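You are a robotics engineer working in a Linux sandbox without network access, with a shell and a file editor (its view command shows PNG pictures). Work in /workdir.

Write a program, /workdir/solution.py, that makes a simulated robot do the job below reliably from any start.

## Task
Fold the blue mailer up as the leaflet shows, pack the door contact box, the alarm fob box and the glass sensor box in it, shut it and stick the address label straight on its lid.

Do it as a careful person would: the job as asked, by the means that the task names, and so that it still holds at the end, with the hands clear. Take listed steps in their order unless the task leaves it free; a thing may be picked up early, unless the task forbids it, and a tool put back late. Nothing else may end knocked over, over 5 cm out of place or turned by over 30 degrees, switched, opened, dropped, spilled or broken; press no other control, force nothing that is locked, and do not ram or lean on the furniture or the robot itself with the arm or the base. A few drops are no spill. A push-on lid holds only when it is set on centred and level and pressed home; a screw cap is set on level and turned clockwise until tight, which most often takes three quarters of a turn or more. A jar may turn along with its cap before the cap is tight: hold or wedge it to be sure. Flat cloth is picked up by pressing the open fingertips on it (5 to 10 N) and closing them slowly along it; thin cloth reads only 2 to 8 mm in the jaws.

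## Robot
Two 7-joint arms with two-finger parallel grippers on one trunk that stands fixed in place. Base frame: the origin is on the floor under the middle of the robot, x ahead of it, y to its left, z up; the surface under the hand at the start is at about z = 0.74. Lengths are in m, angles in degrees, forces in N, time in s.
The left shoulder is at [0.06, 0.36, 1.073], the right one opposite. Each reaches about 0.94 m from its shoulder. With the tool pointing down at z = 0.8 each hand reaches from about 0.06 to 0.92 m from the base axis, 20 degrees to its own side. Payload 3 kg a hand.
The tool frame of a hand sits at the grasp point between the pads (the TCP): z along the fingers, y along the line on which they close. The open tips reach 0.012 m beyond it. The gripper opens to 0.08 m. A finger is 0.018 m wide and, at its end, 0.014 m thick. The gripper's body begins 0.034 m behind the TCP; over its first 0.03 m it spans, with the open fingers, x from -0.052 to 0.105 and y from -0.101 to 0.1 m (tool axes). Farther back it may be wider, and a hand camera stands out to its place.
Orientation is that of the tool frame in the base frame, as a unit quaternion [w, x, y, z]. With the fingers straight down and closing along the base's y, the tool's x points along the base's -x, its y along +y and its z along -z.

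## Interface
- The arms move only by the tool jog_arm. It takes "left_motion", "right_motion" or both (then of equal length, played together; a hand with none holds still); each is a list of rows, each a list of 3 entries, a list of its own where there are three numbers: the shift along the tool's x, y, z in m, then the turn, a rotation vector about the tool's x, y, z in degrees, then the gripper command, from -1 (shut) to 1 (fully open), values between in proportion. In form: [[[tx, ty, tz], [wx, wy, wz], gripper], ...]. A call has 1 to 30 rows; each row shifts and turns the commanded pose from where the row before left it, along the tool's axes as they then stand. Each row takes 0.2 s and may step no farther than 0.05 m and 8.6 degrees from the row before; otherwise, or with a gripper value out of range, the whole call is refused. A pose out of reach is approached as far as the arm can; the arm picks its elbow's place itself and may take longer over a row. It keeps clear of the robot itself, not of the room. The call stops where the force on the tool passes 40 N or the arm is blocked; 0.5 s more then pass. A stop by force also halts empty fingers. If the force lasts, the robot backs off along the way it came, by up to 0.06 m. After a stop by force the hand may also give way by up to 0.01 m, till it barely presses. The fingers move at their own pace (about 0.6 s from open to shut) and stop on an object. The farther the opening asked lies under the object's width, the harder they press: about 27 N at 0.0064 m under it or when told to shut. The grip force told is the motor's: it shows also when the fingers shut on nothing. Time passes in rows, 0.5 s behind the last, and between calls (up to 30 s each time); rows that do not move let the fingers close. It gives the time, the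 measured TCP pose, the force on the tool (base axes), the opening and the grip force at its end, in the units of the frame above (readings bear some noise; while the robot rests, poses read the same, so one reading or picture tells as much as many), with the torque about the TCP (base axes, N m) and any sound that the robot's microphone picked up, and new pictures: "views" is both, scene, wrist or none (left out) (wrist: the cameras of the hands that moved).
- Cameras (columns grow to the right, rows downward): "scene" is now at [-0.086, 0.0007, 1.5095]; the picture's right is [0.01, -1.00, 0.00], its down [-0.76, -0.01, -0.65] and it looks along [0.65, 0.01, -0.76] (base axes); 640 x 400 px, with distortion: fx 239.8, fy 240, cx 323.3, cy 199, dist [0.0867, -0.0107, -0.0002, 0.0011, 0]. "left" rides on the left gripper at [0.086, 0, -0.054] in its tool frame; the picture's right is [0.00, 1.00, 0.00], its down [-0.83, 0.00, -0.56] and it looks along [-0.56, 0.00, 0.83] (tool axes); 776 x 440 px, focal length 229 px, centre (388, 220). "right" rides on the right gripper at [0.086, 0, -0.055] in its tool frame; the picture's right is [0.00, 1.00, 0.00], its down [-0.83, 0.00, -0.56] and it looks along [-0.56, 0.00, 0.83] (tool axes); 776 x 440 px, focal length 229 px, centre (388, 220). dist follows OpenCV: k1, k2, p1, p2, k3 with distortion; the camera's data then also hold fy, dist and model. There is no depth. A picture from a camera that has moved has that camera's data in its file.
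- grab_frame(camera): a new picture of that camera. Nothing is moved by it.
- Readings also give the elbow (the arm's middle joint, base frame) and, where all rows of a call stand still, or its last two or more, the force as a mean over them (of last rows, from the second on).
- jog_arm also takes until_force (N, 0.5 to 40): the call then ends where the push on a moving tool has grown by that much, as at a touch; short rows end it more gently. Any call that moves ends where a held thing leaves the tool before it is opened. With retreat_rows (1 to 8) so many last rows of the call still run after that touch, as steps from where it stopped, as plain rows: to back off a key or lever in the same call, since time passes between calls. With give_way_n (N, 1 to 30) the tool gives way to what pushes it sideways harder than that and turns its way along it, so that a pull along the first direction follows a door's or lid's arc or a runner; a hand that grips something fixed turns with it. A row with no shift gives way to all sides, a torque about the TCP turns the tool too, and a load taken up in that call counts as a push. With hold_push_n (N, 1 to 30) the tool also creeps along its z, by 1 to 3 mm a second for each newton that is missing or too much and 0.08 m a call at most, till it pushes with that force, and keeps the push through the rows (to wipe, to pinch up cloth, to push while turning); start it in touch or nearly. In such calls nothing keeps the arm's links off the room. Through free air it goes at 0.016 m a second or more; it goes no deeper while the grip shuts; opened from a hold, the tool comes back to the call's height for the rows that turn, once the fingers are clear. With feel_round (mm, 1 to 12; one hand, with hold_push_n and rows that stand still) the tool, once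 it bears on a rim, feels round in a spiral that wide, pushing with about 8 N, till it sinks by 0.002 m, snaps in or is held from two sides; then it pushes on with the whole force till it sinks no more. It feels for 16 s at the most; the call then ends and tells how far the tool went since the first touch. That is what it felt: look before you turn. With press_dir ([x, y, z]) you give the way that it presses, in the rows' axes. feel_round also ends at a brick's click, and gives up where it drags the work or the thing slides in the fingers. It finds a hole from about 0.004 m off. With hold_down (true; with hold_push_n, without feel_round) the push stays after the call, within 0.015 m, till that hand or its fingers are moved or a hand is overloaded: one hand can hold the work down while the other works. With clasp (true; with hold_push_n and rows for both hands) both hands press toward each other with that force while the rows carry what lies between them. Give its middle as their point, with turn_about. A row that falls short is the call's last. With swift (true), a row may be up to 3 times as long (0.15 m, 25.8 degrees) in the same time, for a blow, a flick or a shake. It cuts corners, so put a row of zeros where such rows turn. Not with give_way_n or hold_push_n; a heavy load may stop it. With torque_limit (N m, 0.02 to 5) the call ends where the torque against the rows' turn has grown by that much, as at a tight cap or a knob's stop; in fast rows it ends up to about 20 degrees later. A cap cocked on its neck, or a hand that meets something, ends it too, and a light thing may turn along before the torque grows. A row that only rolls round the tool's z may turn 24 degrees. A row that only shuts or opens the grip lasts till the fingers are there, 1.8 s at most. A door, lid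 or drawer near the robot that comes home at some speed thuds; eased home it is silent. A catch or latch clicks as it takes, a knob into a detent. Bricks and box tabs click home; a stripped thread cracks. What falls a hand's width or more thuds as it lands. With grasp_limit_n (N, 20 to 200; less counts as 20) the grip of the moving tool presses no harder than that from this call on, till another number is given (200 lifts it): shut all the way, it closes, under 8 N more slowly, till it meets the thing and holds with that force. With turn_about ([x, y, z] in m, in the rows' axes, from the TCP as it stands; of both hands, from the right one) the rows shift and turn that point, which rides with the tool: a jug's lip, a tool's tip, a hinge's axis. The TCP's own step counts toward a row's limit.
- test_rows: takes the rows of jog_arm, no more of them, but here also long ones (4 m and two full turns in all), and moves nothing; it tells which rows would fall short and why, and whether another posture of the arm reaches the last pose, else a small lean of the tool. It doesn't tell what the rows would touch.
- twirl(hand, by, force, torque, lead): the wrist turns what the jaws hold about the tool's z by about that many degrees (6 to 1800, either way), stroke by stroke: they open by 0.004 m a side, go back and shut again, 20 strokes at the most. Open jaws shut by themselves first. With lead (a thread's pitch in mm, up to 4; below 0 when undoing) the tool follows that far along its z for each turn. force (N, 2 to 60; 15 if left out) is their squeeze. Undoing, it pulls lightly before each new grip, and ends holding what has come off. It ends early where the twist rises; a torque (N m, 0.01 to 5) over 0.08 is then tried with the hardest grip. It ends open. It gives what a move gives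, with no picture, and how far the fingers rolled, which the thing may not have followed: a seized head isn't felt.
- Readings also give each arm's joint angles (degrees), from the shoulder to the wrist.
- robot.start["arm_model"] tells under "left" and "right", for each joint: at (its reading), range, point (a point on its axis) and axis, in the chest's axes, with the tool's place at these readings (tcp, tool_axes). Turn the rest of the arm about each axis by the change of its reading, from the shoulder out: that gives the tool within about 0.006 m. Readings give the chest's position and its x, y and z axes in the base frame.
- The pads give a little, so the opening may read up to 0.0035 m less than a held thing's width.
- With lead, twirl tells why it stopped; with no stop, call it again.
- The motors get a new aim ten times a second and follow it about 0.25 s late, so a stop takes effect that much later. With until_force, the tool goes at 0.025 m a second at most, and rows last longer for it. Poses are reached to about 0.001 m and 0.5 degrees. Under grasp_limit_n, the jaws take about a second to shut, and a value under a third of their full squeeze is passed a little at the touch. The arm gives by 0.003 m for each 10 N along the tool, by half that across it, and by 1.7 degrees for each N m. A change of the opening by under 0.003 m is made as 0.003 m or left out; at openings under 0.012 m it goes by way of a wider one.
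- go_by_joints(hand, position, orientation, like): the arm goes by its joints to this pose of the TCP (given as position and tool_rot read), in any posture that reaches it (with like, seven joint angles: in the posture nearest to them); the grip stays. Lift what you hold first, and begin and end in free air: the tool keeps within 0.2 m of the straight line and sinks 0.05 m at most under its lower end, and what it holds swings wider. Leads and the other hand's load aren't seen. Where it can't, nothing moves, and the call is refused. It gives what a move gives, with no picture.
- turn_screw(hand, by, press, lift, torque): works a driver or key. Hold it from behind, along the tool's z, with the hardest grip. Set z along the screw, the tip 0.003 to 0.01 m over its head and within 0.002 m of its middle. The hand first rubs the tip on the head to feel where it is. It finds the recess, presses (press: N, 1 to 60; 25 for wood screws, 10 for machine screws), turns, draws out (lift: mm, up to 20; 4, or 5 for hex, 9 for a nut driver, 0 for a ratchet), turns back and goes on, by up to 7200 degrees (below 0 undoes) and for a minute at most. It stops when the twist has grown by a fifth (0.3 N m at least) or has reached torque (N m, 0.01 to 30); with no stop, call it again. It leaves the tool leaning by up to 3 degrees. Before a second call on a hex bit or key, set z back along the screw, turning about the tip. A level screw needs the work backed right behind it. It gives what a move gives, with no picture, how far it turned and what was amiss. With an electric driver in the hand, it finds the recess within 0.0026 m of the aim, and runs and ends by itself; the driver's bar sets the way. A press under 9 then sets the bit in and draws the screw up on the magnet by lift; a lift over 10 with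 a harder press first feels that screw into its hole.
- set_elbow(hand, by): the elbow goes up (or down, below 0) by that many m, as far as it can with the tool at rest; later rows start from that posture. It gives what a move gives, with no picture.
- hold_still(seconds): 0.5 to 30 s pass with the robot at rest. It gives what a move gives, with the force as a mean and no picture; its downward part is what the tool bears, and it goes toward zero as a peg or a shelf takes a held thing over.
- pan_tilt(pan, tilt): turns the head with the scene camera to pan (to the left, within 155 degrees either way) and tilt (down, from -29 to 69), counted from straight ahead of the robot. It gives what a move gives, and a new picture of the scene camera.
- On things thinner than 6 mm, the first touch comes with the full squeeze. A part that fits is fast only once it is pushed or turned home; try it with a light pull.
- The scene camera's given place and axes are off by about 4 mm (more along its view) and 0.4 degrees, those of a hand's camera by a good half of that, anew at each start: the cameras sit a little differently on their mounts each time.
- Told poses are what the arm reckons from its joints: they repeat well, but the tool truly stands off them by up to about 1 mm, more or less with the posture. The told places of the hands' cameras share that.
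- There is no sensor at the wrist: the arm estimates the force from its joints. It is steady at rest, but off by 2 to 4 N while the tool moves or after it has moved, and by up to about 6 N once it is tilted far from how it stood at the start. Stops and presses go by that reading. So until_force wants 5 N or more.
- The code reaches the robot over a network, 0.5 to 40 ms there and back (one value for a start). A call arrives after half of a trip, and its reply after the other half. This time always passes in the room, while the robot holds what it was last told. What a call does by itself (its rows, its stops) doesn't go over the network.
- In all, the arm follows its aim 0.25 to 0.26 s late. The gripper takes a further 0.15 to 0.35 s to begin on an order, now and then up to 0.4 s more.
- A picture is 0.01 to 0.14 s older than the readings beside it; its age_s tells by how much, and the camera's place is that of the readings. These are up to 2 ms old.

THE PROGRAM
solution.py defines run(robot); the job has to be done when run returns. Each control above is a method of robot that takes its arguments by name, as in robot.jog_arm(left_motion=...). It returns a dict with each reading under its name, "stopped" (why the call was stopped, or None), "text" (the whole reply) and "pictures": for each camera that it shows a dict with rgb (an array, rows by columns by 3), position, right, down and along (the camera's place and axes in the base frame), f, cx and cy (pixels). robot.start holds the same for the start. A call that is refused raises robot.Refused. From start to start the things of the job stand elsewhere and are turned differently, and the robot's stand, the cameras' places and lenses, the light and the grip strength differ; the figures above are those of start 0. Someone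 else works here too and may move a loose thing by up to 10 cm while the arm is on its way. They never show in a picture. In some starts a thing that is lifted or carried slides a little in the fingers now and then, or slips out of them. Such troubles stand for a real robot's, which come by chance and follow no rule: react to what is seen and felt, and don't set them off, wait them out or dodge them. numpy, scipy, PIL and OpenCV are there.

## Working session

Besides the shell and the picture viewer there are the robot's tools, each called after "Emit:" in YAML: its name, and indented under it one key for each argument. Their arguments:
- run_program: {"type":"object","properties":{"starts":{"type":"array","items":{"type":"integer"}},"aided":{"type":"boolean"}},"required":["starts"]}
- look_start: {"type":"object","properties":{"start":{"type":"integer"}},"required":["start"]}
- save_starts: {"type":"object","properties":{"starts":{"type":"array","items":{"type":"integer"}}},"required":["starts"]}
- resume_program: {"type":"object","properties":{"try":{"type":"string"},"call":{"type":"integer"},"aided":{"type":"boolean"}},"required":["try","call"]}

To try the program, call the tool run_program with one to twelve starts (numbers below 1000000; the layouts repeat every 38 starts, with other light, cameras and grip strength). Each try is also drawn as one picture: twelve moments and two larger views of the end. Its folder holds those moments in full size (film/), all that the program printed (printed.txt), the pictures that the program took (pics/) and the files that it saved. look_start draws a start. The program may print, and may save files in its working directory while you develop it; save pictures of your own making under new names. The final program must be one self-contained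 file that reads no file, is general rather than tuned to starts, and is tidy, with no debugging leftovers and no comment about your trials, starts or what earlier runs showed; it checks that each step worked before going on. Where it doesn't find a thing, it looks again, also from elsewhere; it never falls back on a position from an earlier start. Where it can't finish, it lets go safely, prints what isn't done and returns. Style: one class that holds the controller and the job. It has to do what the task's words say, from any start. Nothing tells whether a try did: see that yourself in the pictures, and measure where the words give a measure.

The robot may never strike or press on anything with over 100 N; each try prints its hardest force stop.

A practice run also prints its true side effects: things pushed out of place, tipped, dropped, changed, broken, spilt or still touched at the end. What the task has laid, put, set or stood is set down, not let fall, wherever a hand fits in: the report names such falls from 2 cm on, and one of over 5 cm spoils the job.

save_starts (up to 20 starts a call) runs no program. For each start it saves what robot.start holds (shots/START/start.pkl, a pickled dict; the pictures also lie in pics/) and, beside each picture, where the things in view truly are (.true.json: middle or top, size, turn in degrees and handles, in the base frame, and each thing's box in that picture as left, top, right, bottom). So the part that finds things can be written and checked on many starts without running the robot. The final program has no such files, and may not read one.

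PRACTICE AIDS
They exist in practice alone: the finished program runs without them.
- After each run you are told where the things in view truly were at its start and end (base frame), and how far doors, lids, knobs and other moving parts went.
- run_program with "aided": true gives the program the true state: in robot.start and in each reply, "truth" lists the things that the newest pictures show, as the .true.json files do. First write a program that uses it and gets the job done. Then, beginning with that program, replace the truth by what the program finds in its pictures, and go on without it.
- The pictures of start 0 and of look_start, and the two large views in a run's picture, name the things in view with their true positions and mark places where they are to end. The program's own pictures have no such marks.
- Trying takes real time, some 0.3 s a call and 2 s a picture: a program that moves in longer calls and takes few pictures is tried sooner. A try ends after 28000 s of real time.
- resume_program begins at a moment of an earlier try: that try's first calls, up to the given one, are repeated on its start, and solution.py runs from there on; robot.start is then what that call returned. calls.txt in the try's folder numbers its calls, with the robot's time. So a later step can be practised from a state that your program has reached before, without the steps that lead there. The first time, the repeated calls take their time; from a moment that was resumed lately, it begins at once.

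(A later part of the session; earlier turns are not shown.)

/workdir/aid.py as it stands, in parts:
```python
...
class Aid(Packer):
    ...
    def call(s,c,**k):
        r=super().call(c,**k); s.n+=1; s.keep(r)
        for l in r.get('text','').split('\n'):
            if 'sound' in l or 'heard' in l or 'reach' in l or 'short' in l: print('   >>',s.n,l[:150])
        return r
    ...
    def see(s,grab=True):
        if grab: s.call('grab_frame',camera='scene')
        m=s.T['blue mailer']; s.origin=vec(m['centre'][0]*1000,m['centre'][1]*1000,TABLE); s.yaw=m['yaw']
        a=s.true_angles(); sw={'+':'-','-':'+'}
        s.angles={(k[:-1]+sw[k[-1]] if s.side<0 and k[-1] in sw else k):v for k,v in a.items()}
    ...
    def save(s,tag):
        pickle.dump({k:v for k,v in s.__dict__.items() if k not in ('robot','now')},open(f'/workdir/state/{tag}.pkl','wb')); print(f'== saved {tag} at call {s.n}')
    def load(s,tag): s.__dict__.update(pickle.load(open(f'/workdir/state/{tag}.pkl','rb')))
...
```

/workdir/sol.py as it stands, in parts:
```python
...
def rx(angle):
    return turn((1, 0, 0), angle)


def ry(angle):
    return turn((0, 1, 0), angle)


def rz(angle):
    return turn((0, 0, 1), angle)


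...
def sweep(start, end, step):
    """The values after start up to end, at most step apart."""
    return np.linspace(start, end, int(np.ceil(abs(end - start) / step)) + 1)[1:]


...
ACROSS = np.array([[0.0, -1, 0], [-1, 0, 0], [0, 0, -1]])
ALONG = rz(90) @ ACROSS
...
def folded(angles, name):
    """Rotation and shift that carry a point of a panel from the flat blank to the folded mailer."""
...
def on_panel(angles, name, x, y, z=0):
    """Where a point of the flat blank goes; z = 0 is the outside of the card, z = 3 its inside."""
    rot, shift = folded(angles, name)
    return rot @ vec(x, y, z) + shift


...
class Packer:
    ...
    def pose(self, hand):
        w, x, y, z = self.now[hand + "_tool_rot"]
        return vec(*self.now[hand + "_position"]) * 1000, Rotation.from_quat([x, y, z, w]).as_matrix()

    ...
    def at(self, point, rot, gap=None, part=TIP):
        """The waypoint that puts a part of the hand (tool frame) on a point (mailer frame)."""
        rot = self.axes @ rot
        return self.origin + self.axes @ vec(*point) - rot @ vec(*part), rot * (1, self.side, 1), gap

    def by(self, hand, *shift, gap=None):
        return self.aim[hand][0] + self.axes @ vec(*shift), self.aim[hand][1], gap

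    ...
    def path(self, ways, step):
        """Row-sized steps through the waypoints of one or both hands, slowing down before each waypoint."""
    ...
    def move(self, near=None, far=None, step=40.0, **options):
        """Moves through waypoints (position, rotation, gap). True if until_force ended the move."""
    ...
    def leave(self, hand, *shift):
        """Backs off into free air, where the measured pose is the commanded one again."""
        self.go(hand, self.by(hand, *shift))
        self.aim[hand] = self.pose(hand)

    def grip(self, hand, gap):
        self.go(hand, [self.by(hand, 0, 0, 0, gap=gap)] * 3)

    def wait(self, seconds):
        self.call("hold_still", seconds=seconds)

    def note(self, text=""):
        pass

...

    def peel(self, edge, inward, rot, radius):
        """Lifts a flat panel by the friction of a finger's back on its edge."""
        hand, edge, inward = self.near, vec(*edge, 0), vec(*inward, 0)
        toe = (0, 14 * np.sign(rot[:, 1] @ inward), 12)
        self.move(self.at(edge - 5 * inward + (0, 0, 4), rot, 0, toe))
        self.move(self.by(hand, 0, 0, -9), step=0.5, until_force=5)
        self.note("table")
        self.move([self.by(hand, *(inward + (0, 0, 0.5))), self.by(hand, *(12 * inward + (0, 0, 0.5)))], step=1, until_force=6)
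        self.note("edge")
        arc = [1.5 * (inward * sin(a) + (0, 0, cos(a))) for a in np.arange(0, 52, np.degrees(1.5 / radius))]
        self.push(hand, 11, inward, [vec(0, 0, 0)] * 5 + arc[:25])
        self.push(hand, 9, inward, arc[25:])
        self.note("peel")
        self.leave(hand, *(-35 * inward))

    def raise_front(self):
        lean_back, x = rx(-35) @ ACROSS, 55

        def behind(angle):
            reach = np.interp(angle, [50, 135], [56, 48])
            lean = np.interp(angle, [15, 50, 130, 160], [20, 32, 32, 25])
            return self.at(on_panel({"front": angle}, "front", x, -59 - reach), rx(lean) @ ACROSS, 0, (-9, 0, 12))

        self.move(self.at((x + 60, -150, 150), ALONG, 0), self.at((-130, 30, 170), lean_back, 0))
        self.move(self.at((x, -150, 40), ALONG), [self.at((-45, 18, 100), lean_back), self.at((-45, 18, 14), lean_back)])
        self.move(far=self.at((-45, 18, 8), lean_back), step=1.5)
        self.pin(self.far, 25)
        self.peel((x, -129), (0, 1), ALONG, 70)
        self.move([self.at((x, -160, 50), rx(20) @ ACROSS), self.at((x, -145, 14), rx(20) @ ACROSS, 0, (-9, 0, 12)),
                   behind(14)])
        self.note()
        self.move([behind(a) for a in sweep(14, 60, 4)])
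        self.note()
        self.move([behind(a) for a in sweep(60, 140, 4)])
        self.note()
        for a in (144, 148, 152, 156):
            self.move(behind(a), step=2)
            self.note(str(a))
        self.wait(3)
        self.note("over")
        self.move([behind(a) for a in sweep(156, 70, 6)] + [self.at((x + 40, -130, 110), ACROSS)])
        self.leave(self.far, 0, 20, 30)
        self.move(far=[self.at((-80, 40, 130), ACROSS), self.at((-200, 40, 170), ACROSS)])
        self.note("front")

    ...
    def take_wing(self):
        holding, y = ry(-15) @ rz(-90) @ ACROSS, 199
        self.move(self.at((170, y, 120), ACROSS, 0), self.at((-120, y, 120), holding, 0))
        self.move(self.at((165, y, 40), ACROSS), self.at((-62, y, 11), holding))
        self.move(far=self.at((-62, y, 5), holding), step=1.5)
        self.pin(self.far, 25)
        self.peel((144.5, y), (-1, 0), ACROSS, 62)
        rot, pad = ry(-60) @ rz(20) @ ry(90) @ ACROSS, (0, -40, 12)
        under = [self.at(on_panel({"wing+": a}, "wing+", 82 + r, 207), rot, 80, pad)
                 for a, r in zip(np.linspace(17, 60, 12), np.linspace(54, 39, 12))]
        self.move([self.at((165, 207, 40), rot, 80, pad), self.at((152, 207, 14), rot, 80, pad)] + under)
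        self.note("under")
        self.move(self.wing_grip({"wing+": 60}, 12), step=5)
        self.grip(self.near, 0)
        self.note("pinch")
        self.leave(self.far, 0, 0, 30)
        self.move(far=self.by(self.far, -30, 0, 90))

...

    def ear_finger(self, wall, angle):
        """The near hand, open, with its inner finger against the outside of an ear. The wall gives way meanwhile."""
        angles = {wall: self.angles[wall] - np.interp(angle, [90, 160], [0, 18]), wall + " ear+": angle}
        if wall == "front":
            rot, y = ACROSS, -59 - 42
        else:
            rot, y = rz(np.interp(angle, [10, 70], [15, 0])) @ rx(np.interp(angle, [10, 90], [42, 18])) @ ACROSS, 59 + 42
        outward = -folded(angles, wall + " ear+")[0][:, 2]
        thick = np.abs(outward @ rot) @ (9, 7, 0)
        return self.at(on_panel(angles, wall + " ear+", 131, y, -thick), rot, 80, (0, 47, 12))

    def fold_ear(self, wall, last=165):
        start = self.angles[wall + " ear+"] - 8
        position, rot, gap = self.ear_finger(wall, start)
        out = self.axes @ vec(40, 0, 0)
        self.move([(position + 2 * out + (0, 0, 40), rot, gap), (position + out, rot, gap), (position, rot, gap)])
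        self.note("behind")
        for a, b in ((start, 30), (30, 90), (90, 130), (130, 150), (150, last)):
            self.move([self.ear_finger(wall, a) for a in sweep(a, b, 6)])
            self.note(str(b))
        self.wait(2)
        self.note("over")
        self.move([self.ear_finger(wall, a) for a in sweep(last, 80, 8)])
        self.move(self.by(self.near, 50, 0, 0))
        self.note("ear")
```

```bash
cd /workdir; python - <<'E'
s=open('sol.py').read()
a=s.index("    def ear_finger(")
s=s[:a]+'''    def ear_finger(self, wall, angle):
        """The near hand, open, with one finger against the outside of an ear. The wall gives way meanwhile."""
        angles = {wall: self.angles[wall] - np.interp(angle, [90, 160], [0, 18]), wall + " ear+": angle}
        if wall == "front":
            rot, y, finger = ACROSS, -59 - 40, 47
        else:
            swing = np.interp(angle, [12, 95], [1, 0])
            rot, y, finger = ry(39 * swing) @ rx(12 - 12 * swing) @ rz(90 * swing) @ ACROSS, 59 + 38, -47
        outward = -folded(angles, wall + " ear+")[0][:, 2]
        thick = np.abs(outward @ rot) @ (9, 7, 0)
        reach = np.interp(angle, [0, 90], [45, 42])
        return self.at(on_panel(angles, wall + " ear+", 90 + reach, y, -thick), rot, 80, (0, finger, 12))

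    def fold_ear(self, wall, last=165):
        start = self.angles[wall + " ear+"] - 18
        position, rot, gap = self.ear_finger(wall, start)
        self.move([(position - depth * rot[:, 2], rot, gap) for depth in (70, 0)])
        self.note("behind")
        for a, b in ((start, 30), (30, 90), (90, 130), (130, 150), (150, last)):
            self.move([self.ear_finger(wall, a) for a in sweep(a, b, 6)])
            self.note(str(b))
        self.wait(2)
        self.note("over")
        self.move([self.ear_finger(wall, a) for a in sweep(last, 90, 8)])
        self.move([self.by(self.near, 12, -5, 0), self.by(self.near, 12, -20, 60)])
        self.note("ear")
'''
open('sol.py','w').write(s)
E
cat > solution.py <<'E'
import sys; sys.path.insert(0,'/workdir')
from aid import *
@main
def run(b):
    b.load('back'); b.see(); b.note('start')
    b.move(b.by(b.near,50,0,0))
    b.move(b.at((230,50,130),ry(30)@ALONG,80)); b.see()
    b.fold_ear('back'); b.see(); b.note('',True); b.fold_ear('front'); b.see(); b.note('end',True); b.save('ears1')
E
```

```text
(no output)
```

Emit:
resume_program:
  try: "029_start37"
  call: 61
  aided: true

```text
start 37: the program ran to its end; ended at 218 s after 24 calls; force stops 0; side effects: post box right inner is still touched; picture: runs/031_start37/film.png
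truly, at the start (base frame, m): blue mailer middle [0.575, -0.014, 0.741], turned -118.0 degrees; door contact box middle [0.558, 0.391, 0.753], turned 24.0 degrees; blue mailer inside top [0.578, -0.016, 0.743], turned -118.0 degrees; alarm fob box middle [0.522, 0.46, 0.752], turned 27.0 degrees; glass sensor box middle [0.487, 0.53, 0.753], turned 30.0 degrees; address label middle [0.544, -0.32, 0.815], turned -125.0 degrees; yellow pick tray middle [0.522, 0.46, 0.746], turned 27.0 degrees; blue mailer right outer wall middle [0.514, -0.128, 0.741], turned to -0.0 degrees (shut 90.0, open 0.0); blue mailer right wall top middle [0.496, -0.162, 0.741], turned to 0.0 degrees (shut 90.0, open 0.0); blue mailer right front ear middle [0.438, -0.073, 0.741], turned to -0.0 degrees (shut 90.0, open 0.0); blue mailer right inner wall middle [0.478, -0.196, 0.741], turned to 0.0 degrees (shut 90.0, open 0.0); blue mailer right back ear middle [0.602, -0.161, 0.741], turned to 0.0 degrees (shut 90.0, open 0.0); blue mailer front wall middle [0.492, 0.03, 0.741], turned to 0.0 degrees (shut 90.0, open 0.0); blue mailer back wall middle [0.658, -0.059, 0.741], turned to -0.0 degrees (shut 90.0, open 0.0); blue mailer right lid wing middle [0.689, -0.198, 0.741], turned to 0.0 degrees (shut 90.0, open 0.0); blue mailer left front ear middle [0.547, 0.132, 0.741], turned to -0.0 degrees (shut 90.0, open 0.0)
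truly, at the end (base frame, m): blue mailer middle [0.493, 0.015, 0.742], turned -89.0 degrees; door contact box middle [0.558, 0.391, 0.753], turned 24.0 degrees; blue mailer inside top [0.497, 0.015, 0.744], turned -89.0 degrees; alarm fob box middle [0.522, 0.46, 0.752], turned 27.0 degrees; glass sensor box middle [0.487, 0.53, 0.753], turned 30.0 degrees; address label middle [0.544, -0.32, 0.815], turned -125.0 degrees; blue mailer right inner wall middle [0.495, -0.191, 0.741], turned to 0.2 degrees (shut 90.0, open 0.0); blue mailer right wall top middle [0.494, -0.153, 0.741], turned to -0.2 degrees (shut 90.0, open 0.0); blue mailer right outer wall middle [0.494, -0.114, 0.742], turned to 0.3 degrees (shut 90.0, open 0.0); blue mailer left front ear middle [0.446, 0.102, 0.784], turned to 95.7 degrees (shut 90.0, open 0.0); blue mailer right front ear middle [0.418, -0.102, 0.771], turned to -11.3 degrees (shut 90.0, open 0.0); blue mailer right back ear middle [0.563, -0.1, 0.774], turned to -10.4 degrees (shut 90.0, open 0.0); blue mailer left wall top middle [0.492, 0.183, 0.742], turned to 0.8 degrees (shut 90.0, open 0.0); blue mailer left inner wall middle [0.491, 0.221, 0.742], turned to 0.9 degrees (shut 90.0, open 0.0); blue mailer left outer wall middle [0.492, 0.144, 0.742], turned to -1.2 degrees (shut 90.0, open 0.0); blue mailer left back ear middle [0.53, 0.104, 0.78], turned to 92.8 degrees (shut 90.0, open 0.0)
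truly, parts that move: blue mailer right outer wall turns from 90 (shut) to 0 (open) degrees: -0 at the start, -1.2 to 5.1 on the way, 0.3 at the end; blue mailer right wall top turns from 90 (shut) to 0 (open) degrees: 0 at the start, -0.2 to 0.4 on the way, -0.2 at the end; blue mailer right front ear turns from 90 (shut) to 0 (open) degrees: -0 at the start, -12.2 to -0 on the way, -11.3 at the end; blue mailer right inner wall turns from 90 (shut) to 0 (open) degrees: 0 at the start, 0 to 0.6 on the way, 0.2 at the end; blue mailer right back ear turns from 90 (shut) to 0 (open) degrees: 0 at the start, -14.7 to 0 on the way, -10.4 at the end; blue mailer front wall turns from 90 (shut) to 0 (open) degrees: 0 at the start, 0 to 92.3 on the way, 66.9 at the end; blue mailer back wall turns from 90 (shut) to 0 (open) degrees: -0 at the start, -0 to 84.2 on the way, 63.7 at the end; blue mailer right lid wing turns from 90 (shut) to 0 (open) degrees: 0 at the start, 0 to 0.2 on the way, 0.2 at the end
0 l[172.8 114.6 158.9] f[-2 0 -4] w40 r[-223.3 -5.8 4.8] f[-1 -6 21] w50
behind c66 [F86? B82? L-17? Rf-12 Rb-15? Lf-12 Lb-15 Lw-4] M[0 0 2]+0/0 l[122.3 50 33.2] f[1 0 -1] w78 r[-223.2 -5.7 4.8] f[-1 -6 22] w50
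30 c67 [F86? B82? L-17? Rf-12 Rb-15? Lf-12 Lb23 Lw-4] M[0 0 2]+0/0 l[119.5 6.7 46.4] f[4 3 -4] w78
90 c68 [F85 B84 L-18 Rf-12? Rb-15? Lf-12 Lb89 Lw-4] M[0 0 2]+0/0 l[53.3 18.8 45.3] f[2 -1 0] w78
130 c69 [F85 B74 L-18 Rf-12 Rb-15? Lf-12? Lb132 Lw-4] M[0 0 2]+0/0 l[25.9 33.4 48.7] f[2 0 0] w78
150 c70 [F85 B68 L-18 Rf-12 Rb-15 Lf-12? Lb152 Lw-4] M[0 0 2]+0/0 l[12.5 46.6 47.5] f[1 -1 1] w78
165 c71 [F85 B64 L-18 Rf-12 Rb-14 Lf-12? Lb165 Lw-4] M[0 0 2]+0/0 l[5.8 57.5 44] f[0 -2 1] w78
over c72 [F85 B64 L-18 Rf-12 Rb-14 Lf-12? Lb165 Lw-4] M[0 0 2]+0/0 l[5.8 57.5 44] f[0 -1 1] w78
ear c74 [F85 B64 L-18? Rf-12 Rb-14 Lf-12 Lb93 Lw-4?] M[0 0 2]+0/0 l[64.2 -1.2 105.8] f[1 0 0] w78 r[-223.2 -5.6 4.8] f[-1 -6 22] w50
c75 [F85 B64 L-18? Rf-12 Rb-14 Lf-12 Lb93 Lw-4] M[0 0 2]+0/0 l[64.2 -1.2 105.8] f[1 0 0] w78
   ~ r.tip+/tab 3, r.tip+/Ri 2, r.tip-/tab 3, r.tip-/Ri 2 l[86,19,-47,143,30,16,10] r[41,27,-16,139,-9,20,-55]
behind c76 [F85 B64? L-18? Rf-12 Rb-14 Lf-12 Lb93 Lw-4?] M[0 0 2]+0/0 l[169.6 -96.5 38.2] f[1 2 1] w78
30 c77 [F85? B64? L-18? Rf-12 Rb-13 Lf15 Lb93 Lw-4?] M[0 2 3]+0/0 l[182 -52.3 41.6] f[0 -2 0] w78 r[-223.1 -5.4 4.8] f[-1 -5 20] w50
90 c78 [F85? B64? L-18? Ro5 Rf-12 Rb-8 Lo-18 Lt8 Li5 Lf49 Lb93 Lw-4] M[-7 9 10]-2/5 l[156.1 -18.2 48.1] f[30 -2 12] w76 r[-227.7 -5.2 4.7] f[-10 -1 21] w50
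130 c79 [F92 B64? L-18? Ro5 Rf-12 Rb-10 Lo-6 Lf90 Lb93 Lw-4?] M[-18 8 10]-2/5 l[128 -28.3 54.3] f[27 0 10] w77 r[-228.8 -5 5] f[-14 -2 22] w50
150 c80 [F72 B64? L-18? Rf-12 Rb-10 Lo-3 Lf152 Lb93 Lw-4?] M[-16 7 3]-1/1 l[106.9 -42.5 49.4] f[2 2 -1] w80 r[-227.1 -4.8 4.8] f[-9 -1 18] w50
165 c81 [F67 B64? L-18? Rf-12 Rb-10 Lo-2 Lf170 Lb93 Lw-4?] M[-16 7 2]-1/0 l[99 -53.2 46.1] f[2 1 0] w80 r[-226.8 -4.8 4.7] f[-9 -2 20] w50
over c82 [F67 B64? L-18? Rf-12 Rb-10 Lo-2 Lf170 Lb93 Lw-4?] M[-16 7 3]-1/0 l[99.1 -53.4 46.3] f[1 1 1] w80 r[-226.7 -4.8 4.7] f[-9 -2 20] w50
ear c84 [F67? B64? L-18? Rf-11 Rb-10 Lf96 Lb93 Lw-4] M[-15 7 2]-1/0 l[156.9 -40.3 103.5] f[1 1 0] w80 r[-226.1 -4.8 4.8] f[-9 -2 20] w50
end c85 [F67? B64? L-18? Rf-11 Rb-10 Lf96 Lb93 Lw-4?] M[0 0 2]+0/0 l[171.4 -50.8 103.5] f[1 1 0] w80 r[-211 -8.6 4.8] f[-9 -2 20] w50
   ~ r.tip+/tab 3, r.tip+/Ri -0, r.tip-/tab 3, r.tip-/Ri -0 l[87,8,-60,152,17,25,15] r[40,27,-16,139,-10,20,-55]
== saved ears1 at call 85
```

```bash
cd /workdir; cat > solution.py <<'E'
import sys; sys.path.insert(0,'/workdir')
from aid import *
@main
def run(b):
    b.load('ears1'); b.see(); b.note('start')
    def behind(a): return b.at(on_panel({"front": a}, "front", 50, -59 - 56), rx(25) @ ACROSS, 0, (-9, 0, 12))
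    b.move([b.at((120,-130,110),ACROSS,0),b.at((50,-140,80),rx(25)@ACROSS),behind(55)])
    for top in (75,85,95):
        b.move([behind(a) for a in sweep(55,top,4)]); b.see(); b.note(f'at {top}')
        b.move([behind(a) for a in sweep(top,55,4)]); b.see(); b.note('off')
    b.wait(20); b.see(); b.note('later')
E
```

```text
(no output)
```

Emit:
resume_program:
  try: "031_start37"
  call: 24
  aided: true

```text
start 37: the program ran to its end; ended at 72 s after 4 calls; force stops 1, the hardest at 47 N; side effects: post box front is still touched; post box left front ear is still touched; picture: runs/032_start37/film.png
truly, at the start (base frame, m): blue mailer middle [0.575, -0.014, 0.741], turned -118.0 degrees; door contact box middle [0.558, 0.391, 0.753], turned 24.0 degrees; blue mailer inside top [0.578, -0.016, 0.743], turned -118.0 degrees; alarm fob box middle [0.522, 0.46, 0.752], turned 27.0 degrees; glass sensor box middle [0.487, 0.53, 0.753], turned 30.0 degrees; address label middle [0.544, -0.32, 0.815], turned -125.0 degrees; yellow pick tray middle [0.522, 0.46, 0.746], turned 27.0 degrees; blue mailer right outer wall middle [0.514, -0.128, 0.741], turned to -0.0 degrees (shut 90.0, open 0.0); blue mailer right wall top middle [0.496, -0.162, 0.741], turned to 0.0 degrees (shut 90.0, open 0.0); blue mailer right front ear middle [0.438, -0.073, 0.741], turned to -0.0 degrees (shut 90.0, open 0.0); blue mailer right inner wall middle [0.478, -0.196, 0.741], turned to 0.0 degrees (shut 90.0, open 0.0); blue mailer right back ear middle [0.602, -0.161, 0.741], turned to 0.0 degrees (shut 90.0, open 0.0); blue mailer front wall middle [0.492, 0.03, 0.741], turned to 0.0 degrees (shut 90.0, open 0.0); blue mailer back wall middle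 [0.658, -0.059, 0.741], turned to -0.0 degrees (shut 90.0, open 0.0); blue mailer right lid wing middle [0.689, -0.198, 0.741], turned to 0.0 degrees (shut 90.0, open 0.0); blue mailer left front ear middle [0.547, 0.132, 0.741], turned to -0.0 degrees (shut 90.0, open 0.0)
truly, at the end (base frame, m): blue mailer middle [0.506, 0.005, 0.743], turned -144.0 degrees; door contact box middle [0.558, 0.391, 0.753], turned 24.0 degrees; blue mailer inside top [0.508, 0.001, 0.744], turned -144.0 degrees; alarm fob box middle [0.522, 0.46, 0.752], turned 27.0 degrees; glass sensor box middle [0.487, 0.53, 0.753], turned 30.0 degrees; address label middle [0.544, -0.32, 0.815], turned -125.0 degrees; blue mailer front wall middle [0.471, 0.053, 0.778], turned to 88.0 degrees (shut 90.0, open 0.0); blue mailer right front ear middle [0.373, -0.01, 0.776], turned to -12.2 degrees (shut 90.0, open 0.0); blue mailer right outer wall middle [0.401, -0.071, 0.742], turned to 0.6 degrees (shut 90.0, open 0.0); blue mailer left outer wall middle [0.61, 0.08, 0.744], turned to 0.2 degrees (shut 90.0, open 0.0); blue mailer back wall middle [0.561, -0.072, 0.742], turned to 0.1 degrees (shut 90.0, open 0.0); blue mailer right wall top middle [0.37, -0.094, 0.743], turned to 0.0 degrees (shut 90.0, open 0.0); blue mailer right lid wing middle [0.528, -0.211, 0.742], turned to 0.7 degrees (shut 90.0, open 0.0); blue mailer left wall top middle [0.642, 0.103, 0.744], turned to 0.0 degrees (shut 90.0, open 0.0); blue mailer right back ear middle [0.466, -0.139, 0.742], turned to 0.8 degrees (shut 90.0, open 0.0); blue mailer left back ear middle [0.655, -0.003, 0.743], turned to 0.0 degrees (shut 90.0, open 0.0)
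truly, parts that move: blue mailer right outer wall turns from 90 (shut) to 0 (open) degrees: -0 at the start, -0 to 0.6 on the way, 0.6 at the end; blue mailer right wall top turns from 90 (shut) to 0 (open) degrees: 0 at the start, 0 to 0 on the way, 0 at the end; blue mailer right front ear turns from 90 (shut) to 0 (open) degrees: -0 at the start, -27.9 to -0 on the way, -12.2 at the end; blue mailer right inner wall turns from 90 (shut) to 0 (open) degrees: 0 at the start, 0 to 0 on the way, 0 at the end; blue mailer right back ear turns from 90 (shut) to 0 (open) degrees: 0 at the start, 0 to 0.8 on the way, 0.8 at the end; blue mailer front wall turns from 90 (shut) to 0 (open) degrees: 0 at the start, 0 to 147.2 on the way, 88 at the end; blue mailer back wall turns from 90 (shut) to 0 (open) degrees: -0 at the start, -0 to 0.1 on the way, 0.1 at the end; blue mailer right lid wing turns from 90 (shut) to 0 (open) degrees: 0 at the start, 0 to 0.7 on the way, 0.7 at the end
start c86 [F90 L-18? Rf-12 Rb-10? Lf-12 Lw-4?] M[0 0 2]+0/0 l[39.9 -58.8 42.3] f[1 -1 2] w3 r[-199.2 47.5 169.7] f[-1 0 -1] w0
TROUBLE stopped in row 13 (left hand): the force on the tool passed its limit at 47 N (the readings are from after the stop); the commanded pose is now the measured one [49, 7, 200]
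at c87 [F88 L-18? Rf-12 Lf-14 Lw-4?] M[-19 -70 2]-24/0 l[-5.1 -130 36.9] f[1 0 -2] w5 r[-198.8 47.9 169.2] f[-1 0 0] w0
   ~ l.body/F -0, l.cam/Lf -5, l.tip+/F 0, l.tip-/F -1 l[23,27,11,128,22,34,-137] r[50,3,-32,140,3,37,44]
```

Emit:
resume_program:
  try: "031_start37"
  call: 85
  aided: true

```text
start 37: the program ran to its end; ended at 256 s after 16 calls; force stops 0; side effects: post box right inner is still touched; picture: runs/033_start37/film.png
truly, at the start (base frame, m): blue mailer middle [0.575, -0.014, 0.741], turned -118.0 degrees; door contact box middle [0.558, 0.391, 0.753], turned 24.0 degrees; blue mailer inside top [0.578, -0.016, 0.743], turned -118.0 degrees; alarm fob box middle [0.522, 0.46, 0.752], turned 27.0 degrees; glass sensor box middle [0.487, 0.53, 0.753], turned 30.0 degrees; address label middle [0.544, -0.32, 0.815], turned -125.0 degrees; yellow pick tray middle [0.522, 0.46, 0.746], turned 27.0 degrees; blue mailer right outer wall middle [0.514, -0.128, 0.741], turned to -0.0 degrees (shut 90.0, open 0.0); blue mailer right wall top middle [0.496, -0.162, 0.741], turned to 0.0 degrees (shut 90.0, open 0.0); blue mailer right front ear middle [0.438, -0.073, 0.741], turned to -0.0 degrees (shut 90.0, open 0.0); blue mailer right inner wall middle [0.478, -0.196, 0.741], turned to 0.0 degrees (shut 90.0, open 0.0); blue mailer right back ear middle [0.602, -0.161, 0.741], turned to 0.0 degrees (shut 90.0, open 0.0); blue mailer front wall middle [0.492, 0.03, 0.741], turned to 0.0 degrees (shut 90.0, open 0.0); blue mailer back wall middle [0.658, -0.059, 0.741], turned to -0.0 degrees (shut 90.0, open 0.0); blue mailer right lid wing middle [0.689, -0.198, 0.741], turned to 0.0 degrees (shut 90.0, open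 0.0); blue mailer left front ear middle [0.547, 0.132, 0.741], turned to -0.0 degrees (shut 90.0, open 0.0)
truly, at the end (base frame, m): blue mailer middle [0.496, 0.016, 0.742], turned -90.0 degrees; blue mailer inside top [0.5, 0.016, 0.744], turned -90.0 degrees; address label middle [0.544, -0.32, 0.815], turned -125.0 degrees; blue mailer right inner wall middle [0.495, -0.19, 0.741], turned to 0.2 degrees (shut 90.0, open 0.0); blue mailer right wall top middle [0.495, -0.152, 0.741], turned to -0.2 degrees (shut 90.0, open 0.0); blue mailer front wall middle [0.434, 0.016, 0.777], turned to 85.8 degrees (shut 90.0, open 0.0); blue mailer left front ear middle [0.461, 0.103, 0.779], turned to 95.6 degrees (shut 90.0, open 0.0); blue mailer right outer wall middle [0.495, -0.113, 0.742], turned to 0.4 degrees (shut 90.0, open 0.0); blue mailer right front ear middle [0.429, -0.1, 0.775], turned to -11.3 degrees (shut 90.0, open 0.0); blue mailer right back ear middle [0.564, -0.1, 0.774], turned to -10.5 degrees (shut 90.0, open 0.0); blue mailer left back ear middle [0.534, 0.104, 0.78], turned to 92.8 degrees (shut 90.0, open 0.0); blue mailer back wall middle [0.56, 0.016, 0.777], turned to 81.7 degrees (shut 90.0, open 0.0); label feeder middle [0.575, -0.342, 0.777], turned -125.0 degrees; blue mailer right lid wing middle [0.591, -0.094, 0.863], turned to 0.2 degrees (shut 90.0, open 0.0); blue mailer lid middle [0.591, 0.015, 0.864], turned to -18.5 degrees (shut 90.0, open 0.0); blue mailer left lid wing middle [0.593, 0.123, 0.864], turned to -4.2 degrees (shut 90.0, open 0.0)
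truly, parts that move: blue mailer right outer wall turns from 90 (shut) to 0 (open) degrees: -0 at the start, -1.2 to 5.1 on the way, 0.4 at the end; blue mailer right wall top turns from 90 (shut) to 0 (open) degrees: 0 at the start, -0.2 to 0.4 on the way, -0.2 at the end; blue mailer right front ear turns from 90 (shut) to 0 (open) degrees: -0 at the start, -12.2 to -0 on the way, -11.3 at the end; blue mailer right inner wall turns from 90 (shut) to 0 (open) degrees: 0 at the start, 0 to 0.6 on the way, 0.2 at the end; blue mailer right back ear turns from 90 (shut) to 0 (open) degrees: 0 at the start, -14.7 to 0 on the way, -10.5 at the end; blue mailer front wall turns from 90 (shut) to 0 (open) degrees: 0 at the start, 0 to 92.3 on the way, 85.8 at the end; blue mailer back wall turns from 90 (shut) to 0 (open) degrees: -0 at the start, -0 to 84.2 on the way, 81.7 at the end; blue mailer right lid wing turns from 90 (shut) to 0 (open) degrees: 0 at the start, 0 to 0.2 on the way, 0.2 at the end
start c86 [F67? B64? L-18? Rf-11 Rb-10 Lf96 Lb93 Lw-4?] M[0 0 2]+0/0 l[171.5 -50.4 103.2] f[1 1 0] w80 r[-210.9 -8.6 4.9] f[-8 -2 21] w50
at 75 c89 [F76 B82 L-18 Rf-11 Rb-10 Lf96 Lb93 Lw-4] M[0 0 2]+0/0 l[48.8 -82.9 50.3] f[0 -2 2] w0 r[-210.7 -4.8 4.8] f[-6 -3 20] w50
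off c91 [F76 B82 L-18 Rf-11 Rb-10 Lf96 Lb93 Lw-4] M[0 0 2]+0/0 l[49.6 -99.3 41.8] f[1 1 1] w0
at 85 c93 [F86 B82 L-18 Rf-11 Rb-10 Lf96 Lb93 Lw-4] M[0 0 2]+0/0 l[50.2 -73 52.7] f[0 -2 -1] w0
off c95 [F86 B82 L-18 Rf-11 Rb-10 Lf96 Lb93 Lw-4] M[0 0 2]+0/0 l[49.4 -99.5 41.7] f[1 1 1] w0
at 95 c97 [F92 B82 L-18 Rf-11 Rb-10 Lf96 Lb93 Lw-4?] M[0 0 2]+0/0 l[48.6 -66.8 52.6] f[1 -3 1] w0 r[-211.1 -7.6 4.6] f[-5 -1 19] w50
off c99 [F86 B82 L-18 Rf-11 Rb-10 Lf96 Lb93 Lw-4] M[0 0 2]+0/0 l[50.1 -99.2 41.5] f[1 0 1] w0 r[-211.1 -7.6 4.5] f[-4 0 21] w50
later c101 [F86 B82 L-18 Rf-11 Rb-10 Lf96 Lb93 Lw-4] M[0 0 2]+0/0 l[50 -99.2 41.7] f[1 0 1] w0 r[-211 -7.6 4.5] f[-4 0 21] w50
```

```bash
cd /workdir; ls runs/033*/film runs/033*/pics | head -40; tail -18 runs/033*/calls.txt; python - <<'E'
from PIL import Image
im=Image.open('/workdir/runs/033_start37/film.png'); print(im.size)
E
```

```text
runs/033_start37/film:
00_164s.png
01_175s.png
02_197s.png
03_209s.png
04_218s.png
05_224s.png
06_226s.png
07_230s.png
08_233s.png
09_235s.png
10_256s.png
11_256s.png

runs/033_start37/pics:
113_scene.json
113_scene.png
114_scene.json
114_scene.png
117_scene.json
117_scene.png
119_scene.json
119_scene.png
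121_scene.json
121_scene.png
123_scene.json
123_scene.png
125_scene.json
125_scene.png
127_scene.json
127_scene.png
130_scene.json
130_scene.png
84 217.7 s jog_arm
85 217.8 s grab_frame
86 217.8 s grab_frame
87 222.4 s jog_arm
88 223.9 s jog_arm
89 224.0 s grab_frame
90 225.5 s jog_arm
91 225.6 s grab_frame
92 227.7 s jog_arm
93 227.7 s grab_frame
94 229.9 s jog_arm
95 229.9 s grab_frame
96 232.5 s jog_arm
97 232.5 s grab_frame
98 235.1 s jog_arm
99 235.1 s grab_frame
100 255.7 s hold_still
101 255.7 s grab_frame
(1280, 1000)
```

View /workdir/runs/033_start37/film.png

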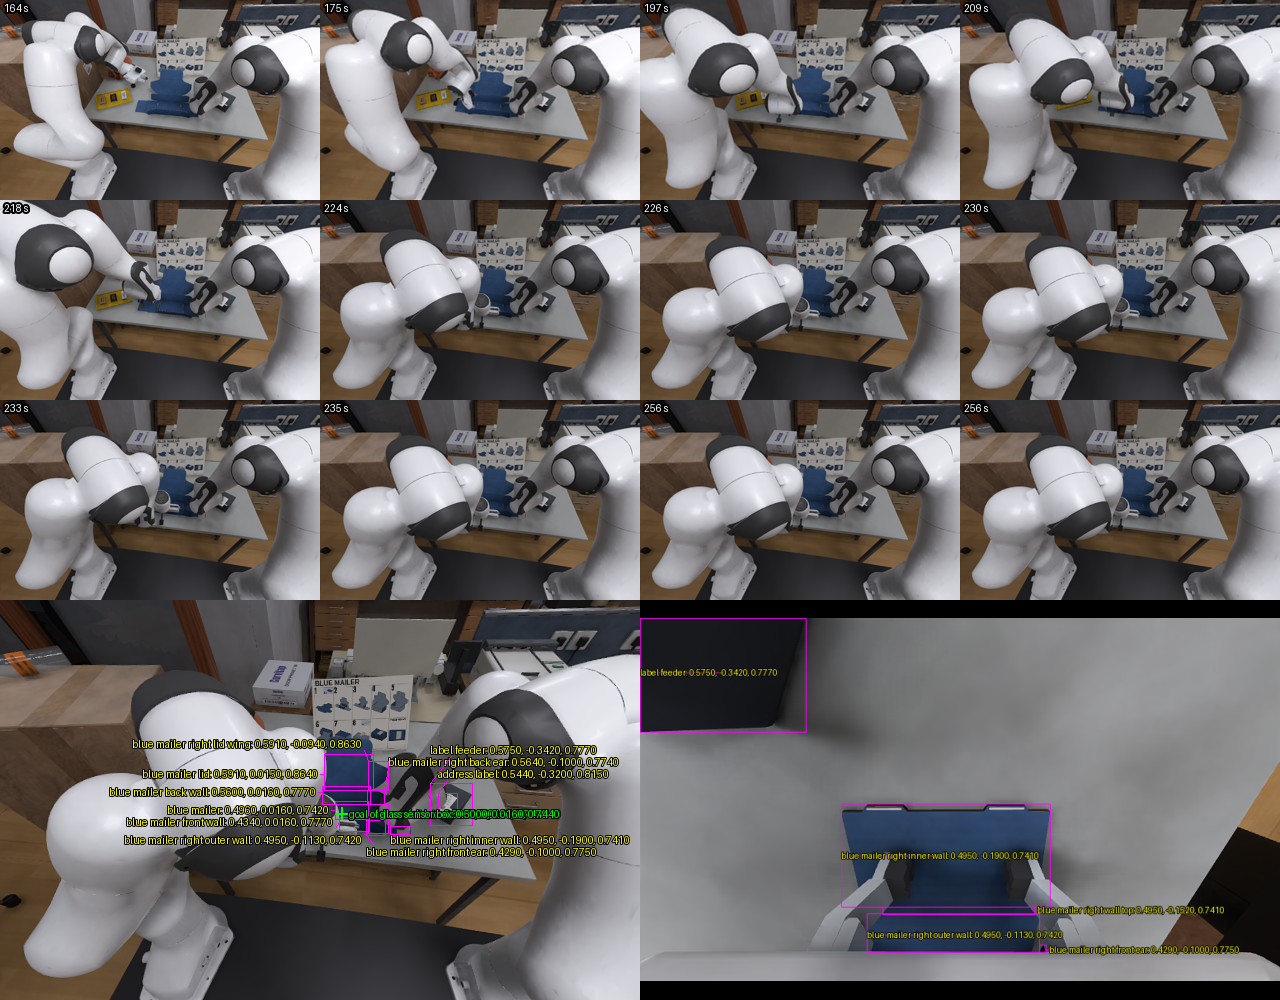

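```bash
cd /workdir; cat > solution.py <<'E'
import sys; sys.path.insert(0,'/workdir')
from aid import *
@main
def run(b):
    b.load('ears1')
    def rep(t):
        b.call('grab_frame',camera='left'); s=set(b.seen); b.call('grab_frame',camera='scene'); s|=b.seen
        print(t,[(n[12:],b.T[n]['now']) for n in ('blue mailer front wall','blue mailer back wall','blue mailer left back ear','blue mailer left front ear','blue mailer lid') if n in s],b.now['clock'])
    rep('start'); b.wait(5); rep('waited')
    def behind(a): return b.at(on_panel({"front": a}, "front", 50, -59 - 56), rx(25) @ ACROSS, 0, (-9, 0, 12))
    b.move(b.at((120,-130,110),ACROSS,0)); rep(1)
    b.move(b.at((50,-140,80),rx(25)@ACROSS)); rep(2)
    for a in (55,62,66,70,75,55):
        b.move(behind(a),step=4); rep(a)
E
```

```text
(no output)
```

Emit:
resume_program:
  try: "031_start37"
  call: 85
  aided: true

```text
start 37: the program ran to its end; ended at 236 s after 29 calls; force stops 0; side effects: post box right inner is still touched; picture: runs/034_start37/film.png
truly, at the start (base frame, m): blue mailer middle [0.575, -0.014, 0.741], turned -118.0 degrees; door contact box middle [0.558, 0.391, 0.753], turned 24.0 degrees; blue mailer inside top [0.578, -0.016, 0.743], turned -118.0 degrees; alarm fob box middle [0.522, 0.46, 0.752], turned 27.0 degrees; glass sensor box middle [0.487, 0.53, 0.753], turned 30.0 degrees; address label middle [0.544, -0.32, 0.815], turned -125.0 degrees; yellow pick tray middle [0.522, 0.46, 0.746], turned 27.0 degrees; blue mailer right outer wall middle [0.514, -0.128, 0.741], turned to -0.0 degrees (shut 90.0, open 0.0); blue mailer right wall top middle [0.496, -0.162, 0.741], turned to 0.0 degrees (shut 90.0, open 0.0); blue mailer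 right front ear middle [0.438, -0.073, 0.741], turned to -0.0 degrees (shut 90.0, open 0.0); blue mailer right inner wall middle [0.478, -0.196, 0.741], turned to 0.0 degrees (shut 90.0, open 0.0); blue mailer right back ear middle [0.602, -0.161, 0.741], turned to 0.0 degrees (shut 90.0, open 0.0); blue mailer front wall middle [0.492, 0.03, 0.741], turned to 0.0 degrees (shut 90.0, open 0.0); blue mailer back wall middle [0.658, -0.059, 0.741], turned to -0.0 degrees (shut 90.0, open 0.0); blue mailer right lid wing middle [0.689, -0.198, 0.741], turned to 0.0 degrees (shut 90.0, open 0.0); blue mailer left front ear middle [0.547, 0.132, 0.741], turned to -0.0 degrees (shut 90.0, open 0.0)
truly, at the end (base frame, m): blue mailer middle [0.493, 0.016, 0.742], turned -90.0 degrees; door contact box middle [0.558, 0.391, 0.753], turned 24.0 degrees; blue mailer inside top [0.497, 0.016, 0.744], turned -90.0 degrees; alarm fob box middle [0.522, 0.46, 0.752], turned 27.0 degrees; address label middle [0.544, -0.32, 0.815], turned -125.0 degrees; blue mailer right inner wall middle [0.495, -0.19, 0.741], turned to 0.2 degrees (shut 90.0, open 0.0); blue mailer right wall top middle [0.495, -0.152, 0.741], turned to -0.2 degrees (shut 90.0, open 0.0); blue mailer front wall middle [0.425, 0.015, 0.776], turned to 74.6 degrees (shut 90.0, open 0.0); blue mailer left front ear middle [0.45, 0.102, 0.783], turned to 95.7 degrees (shut 90.0, open 0.0); blue mailer right outer wall middle [0.494, -0.113, 0.742], turned to 0.5 degrees (shut 90.0, open 0.0); blue mailer right front ear middle [0.421, -0.101, 0.773], turned to -11.3 degrees (shut 90.0, open 0.0); blue mailer right back ear middle [0.563, -0.1, 0.774], turned to -10.5 degrees (shut 90.0, open 0.0); blue mailer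 left outer wall middle [0.492, 0.145, 0.742], turned to -1.7 degrees (shut 90.0, open 0.0); blue mailer left wall top middle [0.492, 0.183, 0.742], turned to 0.8 degrees (shut 90.0, open 0.0); blue mailer back wall middle [0.557, 0.016, 0.778], turned to 81.7 degrees (shut 90.0, open 0.0); label feeder middle [0.575, -0.342, 0.777], turned -125.0 degrees
truly, parts that move: blue mailer right outer wall turns from 90 (shut) to 0 (open) degrees: -0 at the start, -0 to 0.5 on the way, 0.5 at the end; blue mailer right wall top turns from 90 (shut) to 0 (open) degrees: 0 at the start, -0.2 to 0 on the way, -0.2 at the end; blue mailer right front ear turns from 90 (shut) to 0 (open) degrees: -0 at the start, -11.3 to -0 on the way, -11.3 at the end; blue mailer right inner wall turns from 90 (shut) to 0 (open) degrees: 0 at the start, 0 to 0.2 on the way, 0.2 at the end; blue mailer right back ear turns from 90 (shut) to 0 (open) degrees: 0 at the start, -10.5 to 0 on the way, -10.5 at the end; blue mailer front wall turns from 90 (shut) to 0 (open) degrees: 0 at the start, 0 to 74.6 on the way, 74.6 at the end; blue mailer back wall turns from 90 (shut) to 0 (open) degrees: -0 at the start, -0 to 81.8 on the way, 81.7 at the end; blue mailer right lid wing turns from 90 (shut) to 0 (open) degrees: 0 at the start, 0 to 0.2 on the way, 0.2 at the end
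start [('left back ear', 92.8), ('left front ear', 95.7)] 217.8
waited [('left back ear', 92.8), ('left front ear', 95.7)] 223.4
1 [('front wall', 69.3), ('left front ear', 95.7)] 225.5
2 [('front wall', 69.3), ('left front ear', 95.7)] 227.5
55 [('front wall', 69.3), ('back wall', 81.8), ('left front ear', 95.7)] 231.0
62 [('front wall', 69.3), ('back wall', 81.8), ('left front ear', 95.7)] 232.0
66 [('front wall', 69.3), ('back wall', 81.8), ('left front ear', 95.7)] 232.8
70 [('front wall', 69.7), ('back wall', 81.8), ('left front ear', 95.7)] 233.7
75 [('front wall', 74.6), ('back wall', 81.8), ('left front ear', 95.7)] 234.7
55 [('front wall', 74.6), ('back wall', 81.7), ('left front ear', 95.7)] 236.4
```

```bash
cd /workdir; python - <<'E'
s=open('sol.py').read()
s=s.replace('''        """The near hand, open, with one finger against the outside of an ear. The wall gives way meanwhile."""
        angles = {wall: self.angles[wall] - np.interp(angle, [90, 160], [0, 18]), wall + " ear+": angle}
        if wall == "front":
            rot, y, finger = ACROSS, -59 - 40, 47
''','''        """The near hand, open, with one finger against the outside of an ear."""
        angles = {wall: 82 - np.interp(angle, [0, 40, 100, 160], [0, 6, 2, 6]), wall + " ear+": angle}
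        if wall == "front":
            rot, y, finger = rx(np.interp(angle, [20, 100], [25, 0])) @ ACROSS, -59 - np.interp(angle, [10, 90], [24, 34]), 47
''')
s=s.replace("thick = np.abs(outward @ rot) @ (9, 7, 0)","thick = np.abs(outward @ rot) @ (9, 7, 0)")
s+='''
    def roll_finger(self, outer, bend):
        """The near hand with its inner fingertip on the inner wall and the other finger behind the outer wall."""
        angles, slope = {"outer+": outer, "top+": bend / 2, "inner+": bend / 2}, outer + bend
        corner = np.interp(slope, [170, 190], [14, 0])
        point = on_panel(angles, "inner+", 171.1 + 40 + corner, 0)
        gap = min(80, np.interp(slope, [190, 235], [135, 97]) - point[0]) if slope > 190 else 80
        return self.at(point, ACROSS, gap, (0, gap / 2 + corner, 12))

    def roll_side(self):
        self.peel((241, 0), (-1, 0), ACROSS, 75, 80)
        self.aim[self.near] = self.pose(self.near)
        keys = [(15, 62), (30, 66), (50, 70), (80, 80), (90, 95), (90, 115), (90, 135), (90, 155), (90, 170), (90, 178)]
        self.move(self.roll_finger(*keys[0]), step=4)
        self.note(str(keys[0]))
        for a, b in zip(keys, keys[1:]):
            self.move([self.roll_finger(*k) for k in np.linspace(a, b, 7)[1:]])
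            self.note(str(b))
        self.grip(self.near, 0)
        self.note("pinch")
        self.grip(self.near, 30)
        self.move(self.by(self.near, 0, 0, 70))
        self.note("free")
'''
s=s.replace("def peel(self, edge, inward, rot, radius):","def peel(self, edge, inward, rot, radius, gap=0):")
s=s.replace("toe = (0, 14 * np.sign(rot[:, 1] @ inward), 12)","toe = (0, (14 + gap / 2) * np.sign(rot[:, 1] @ inward), 12)")
s=s.replace("self.move(self.at(edge - 5 * inward + (0, 0, 4), rot, 0, toe))","self.move([self.at(edge - 5 * inward + (0, 0, z), rot, gap, toe) for z in (40, 4)])")
s=s.replace('''        self.note("peel")
        self.leave(hand, *(-35 * inward))
''','''        self.note("peel")
''')
s=s.replace("self.peel((x, -129), (0, 1), ALONG, 70)\n","self.peel((x, -129), (0, 1), ALONG, 70)\n        self.leave(self.near, 0, -35, 0)\n")
s=s.replace("self.peel((144.5, y), (-1, 0), ACROSS, 62)\n","self.peel((144.5, y), (-1, 0), ACROSS, 62)\n        self.leave(self.near, 35, 0, 0)\n")
open('sol.py','w').write(s)
E
cat > solution.py <<'E'
import sys; sys.path.insert(0,'/workdir')
from aid import *
@main
def run(b):
    b.load('back'); b.see(); b.quiet=True
    b.move(b.by(b.near,50,0,0))
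    b.move(b.at((230,50,130),ry(30)@ALONG,80)); b.see()
    b.fold_ear('back'); b.fold_ear('front'); b.move(b.at((280,0,100),ACROSS,80)); b.see(); b.note('end',True); b.save('ears1')
    b.roll_side(); b.see(); b.note('end',True); b.save('side1')
E
```

```text
(no output)
```

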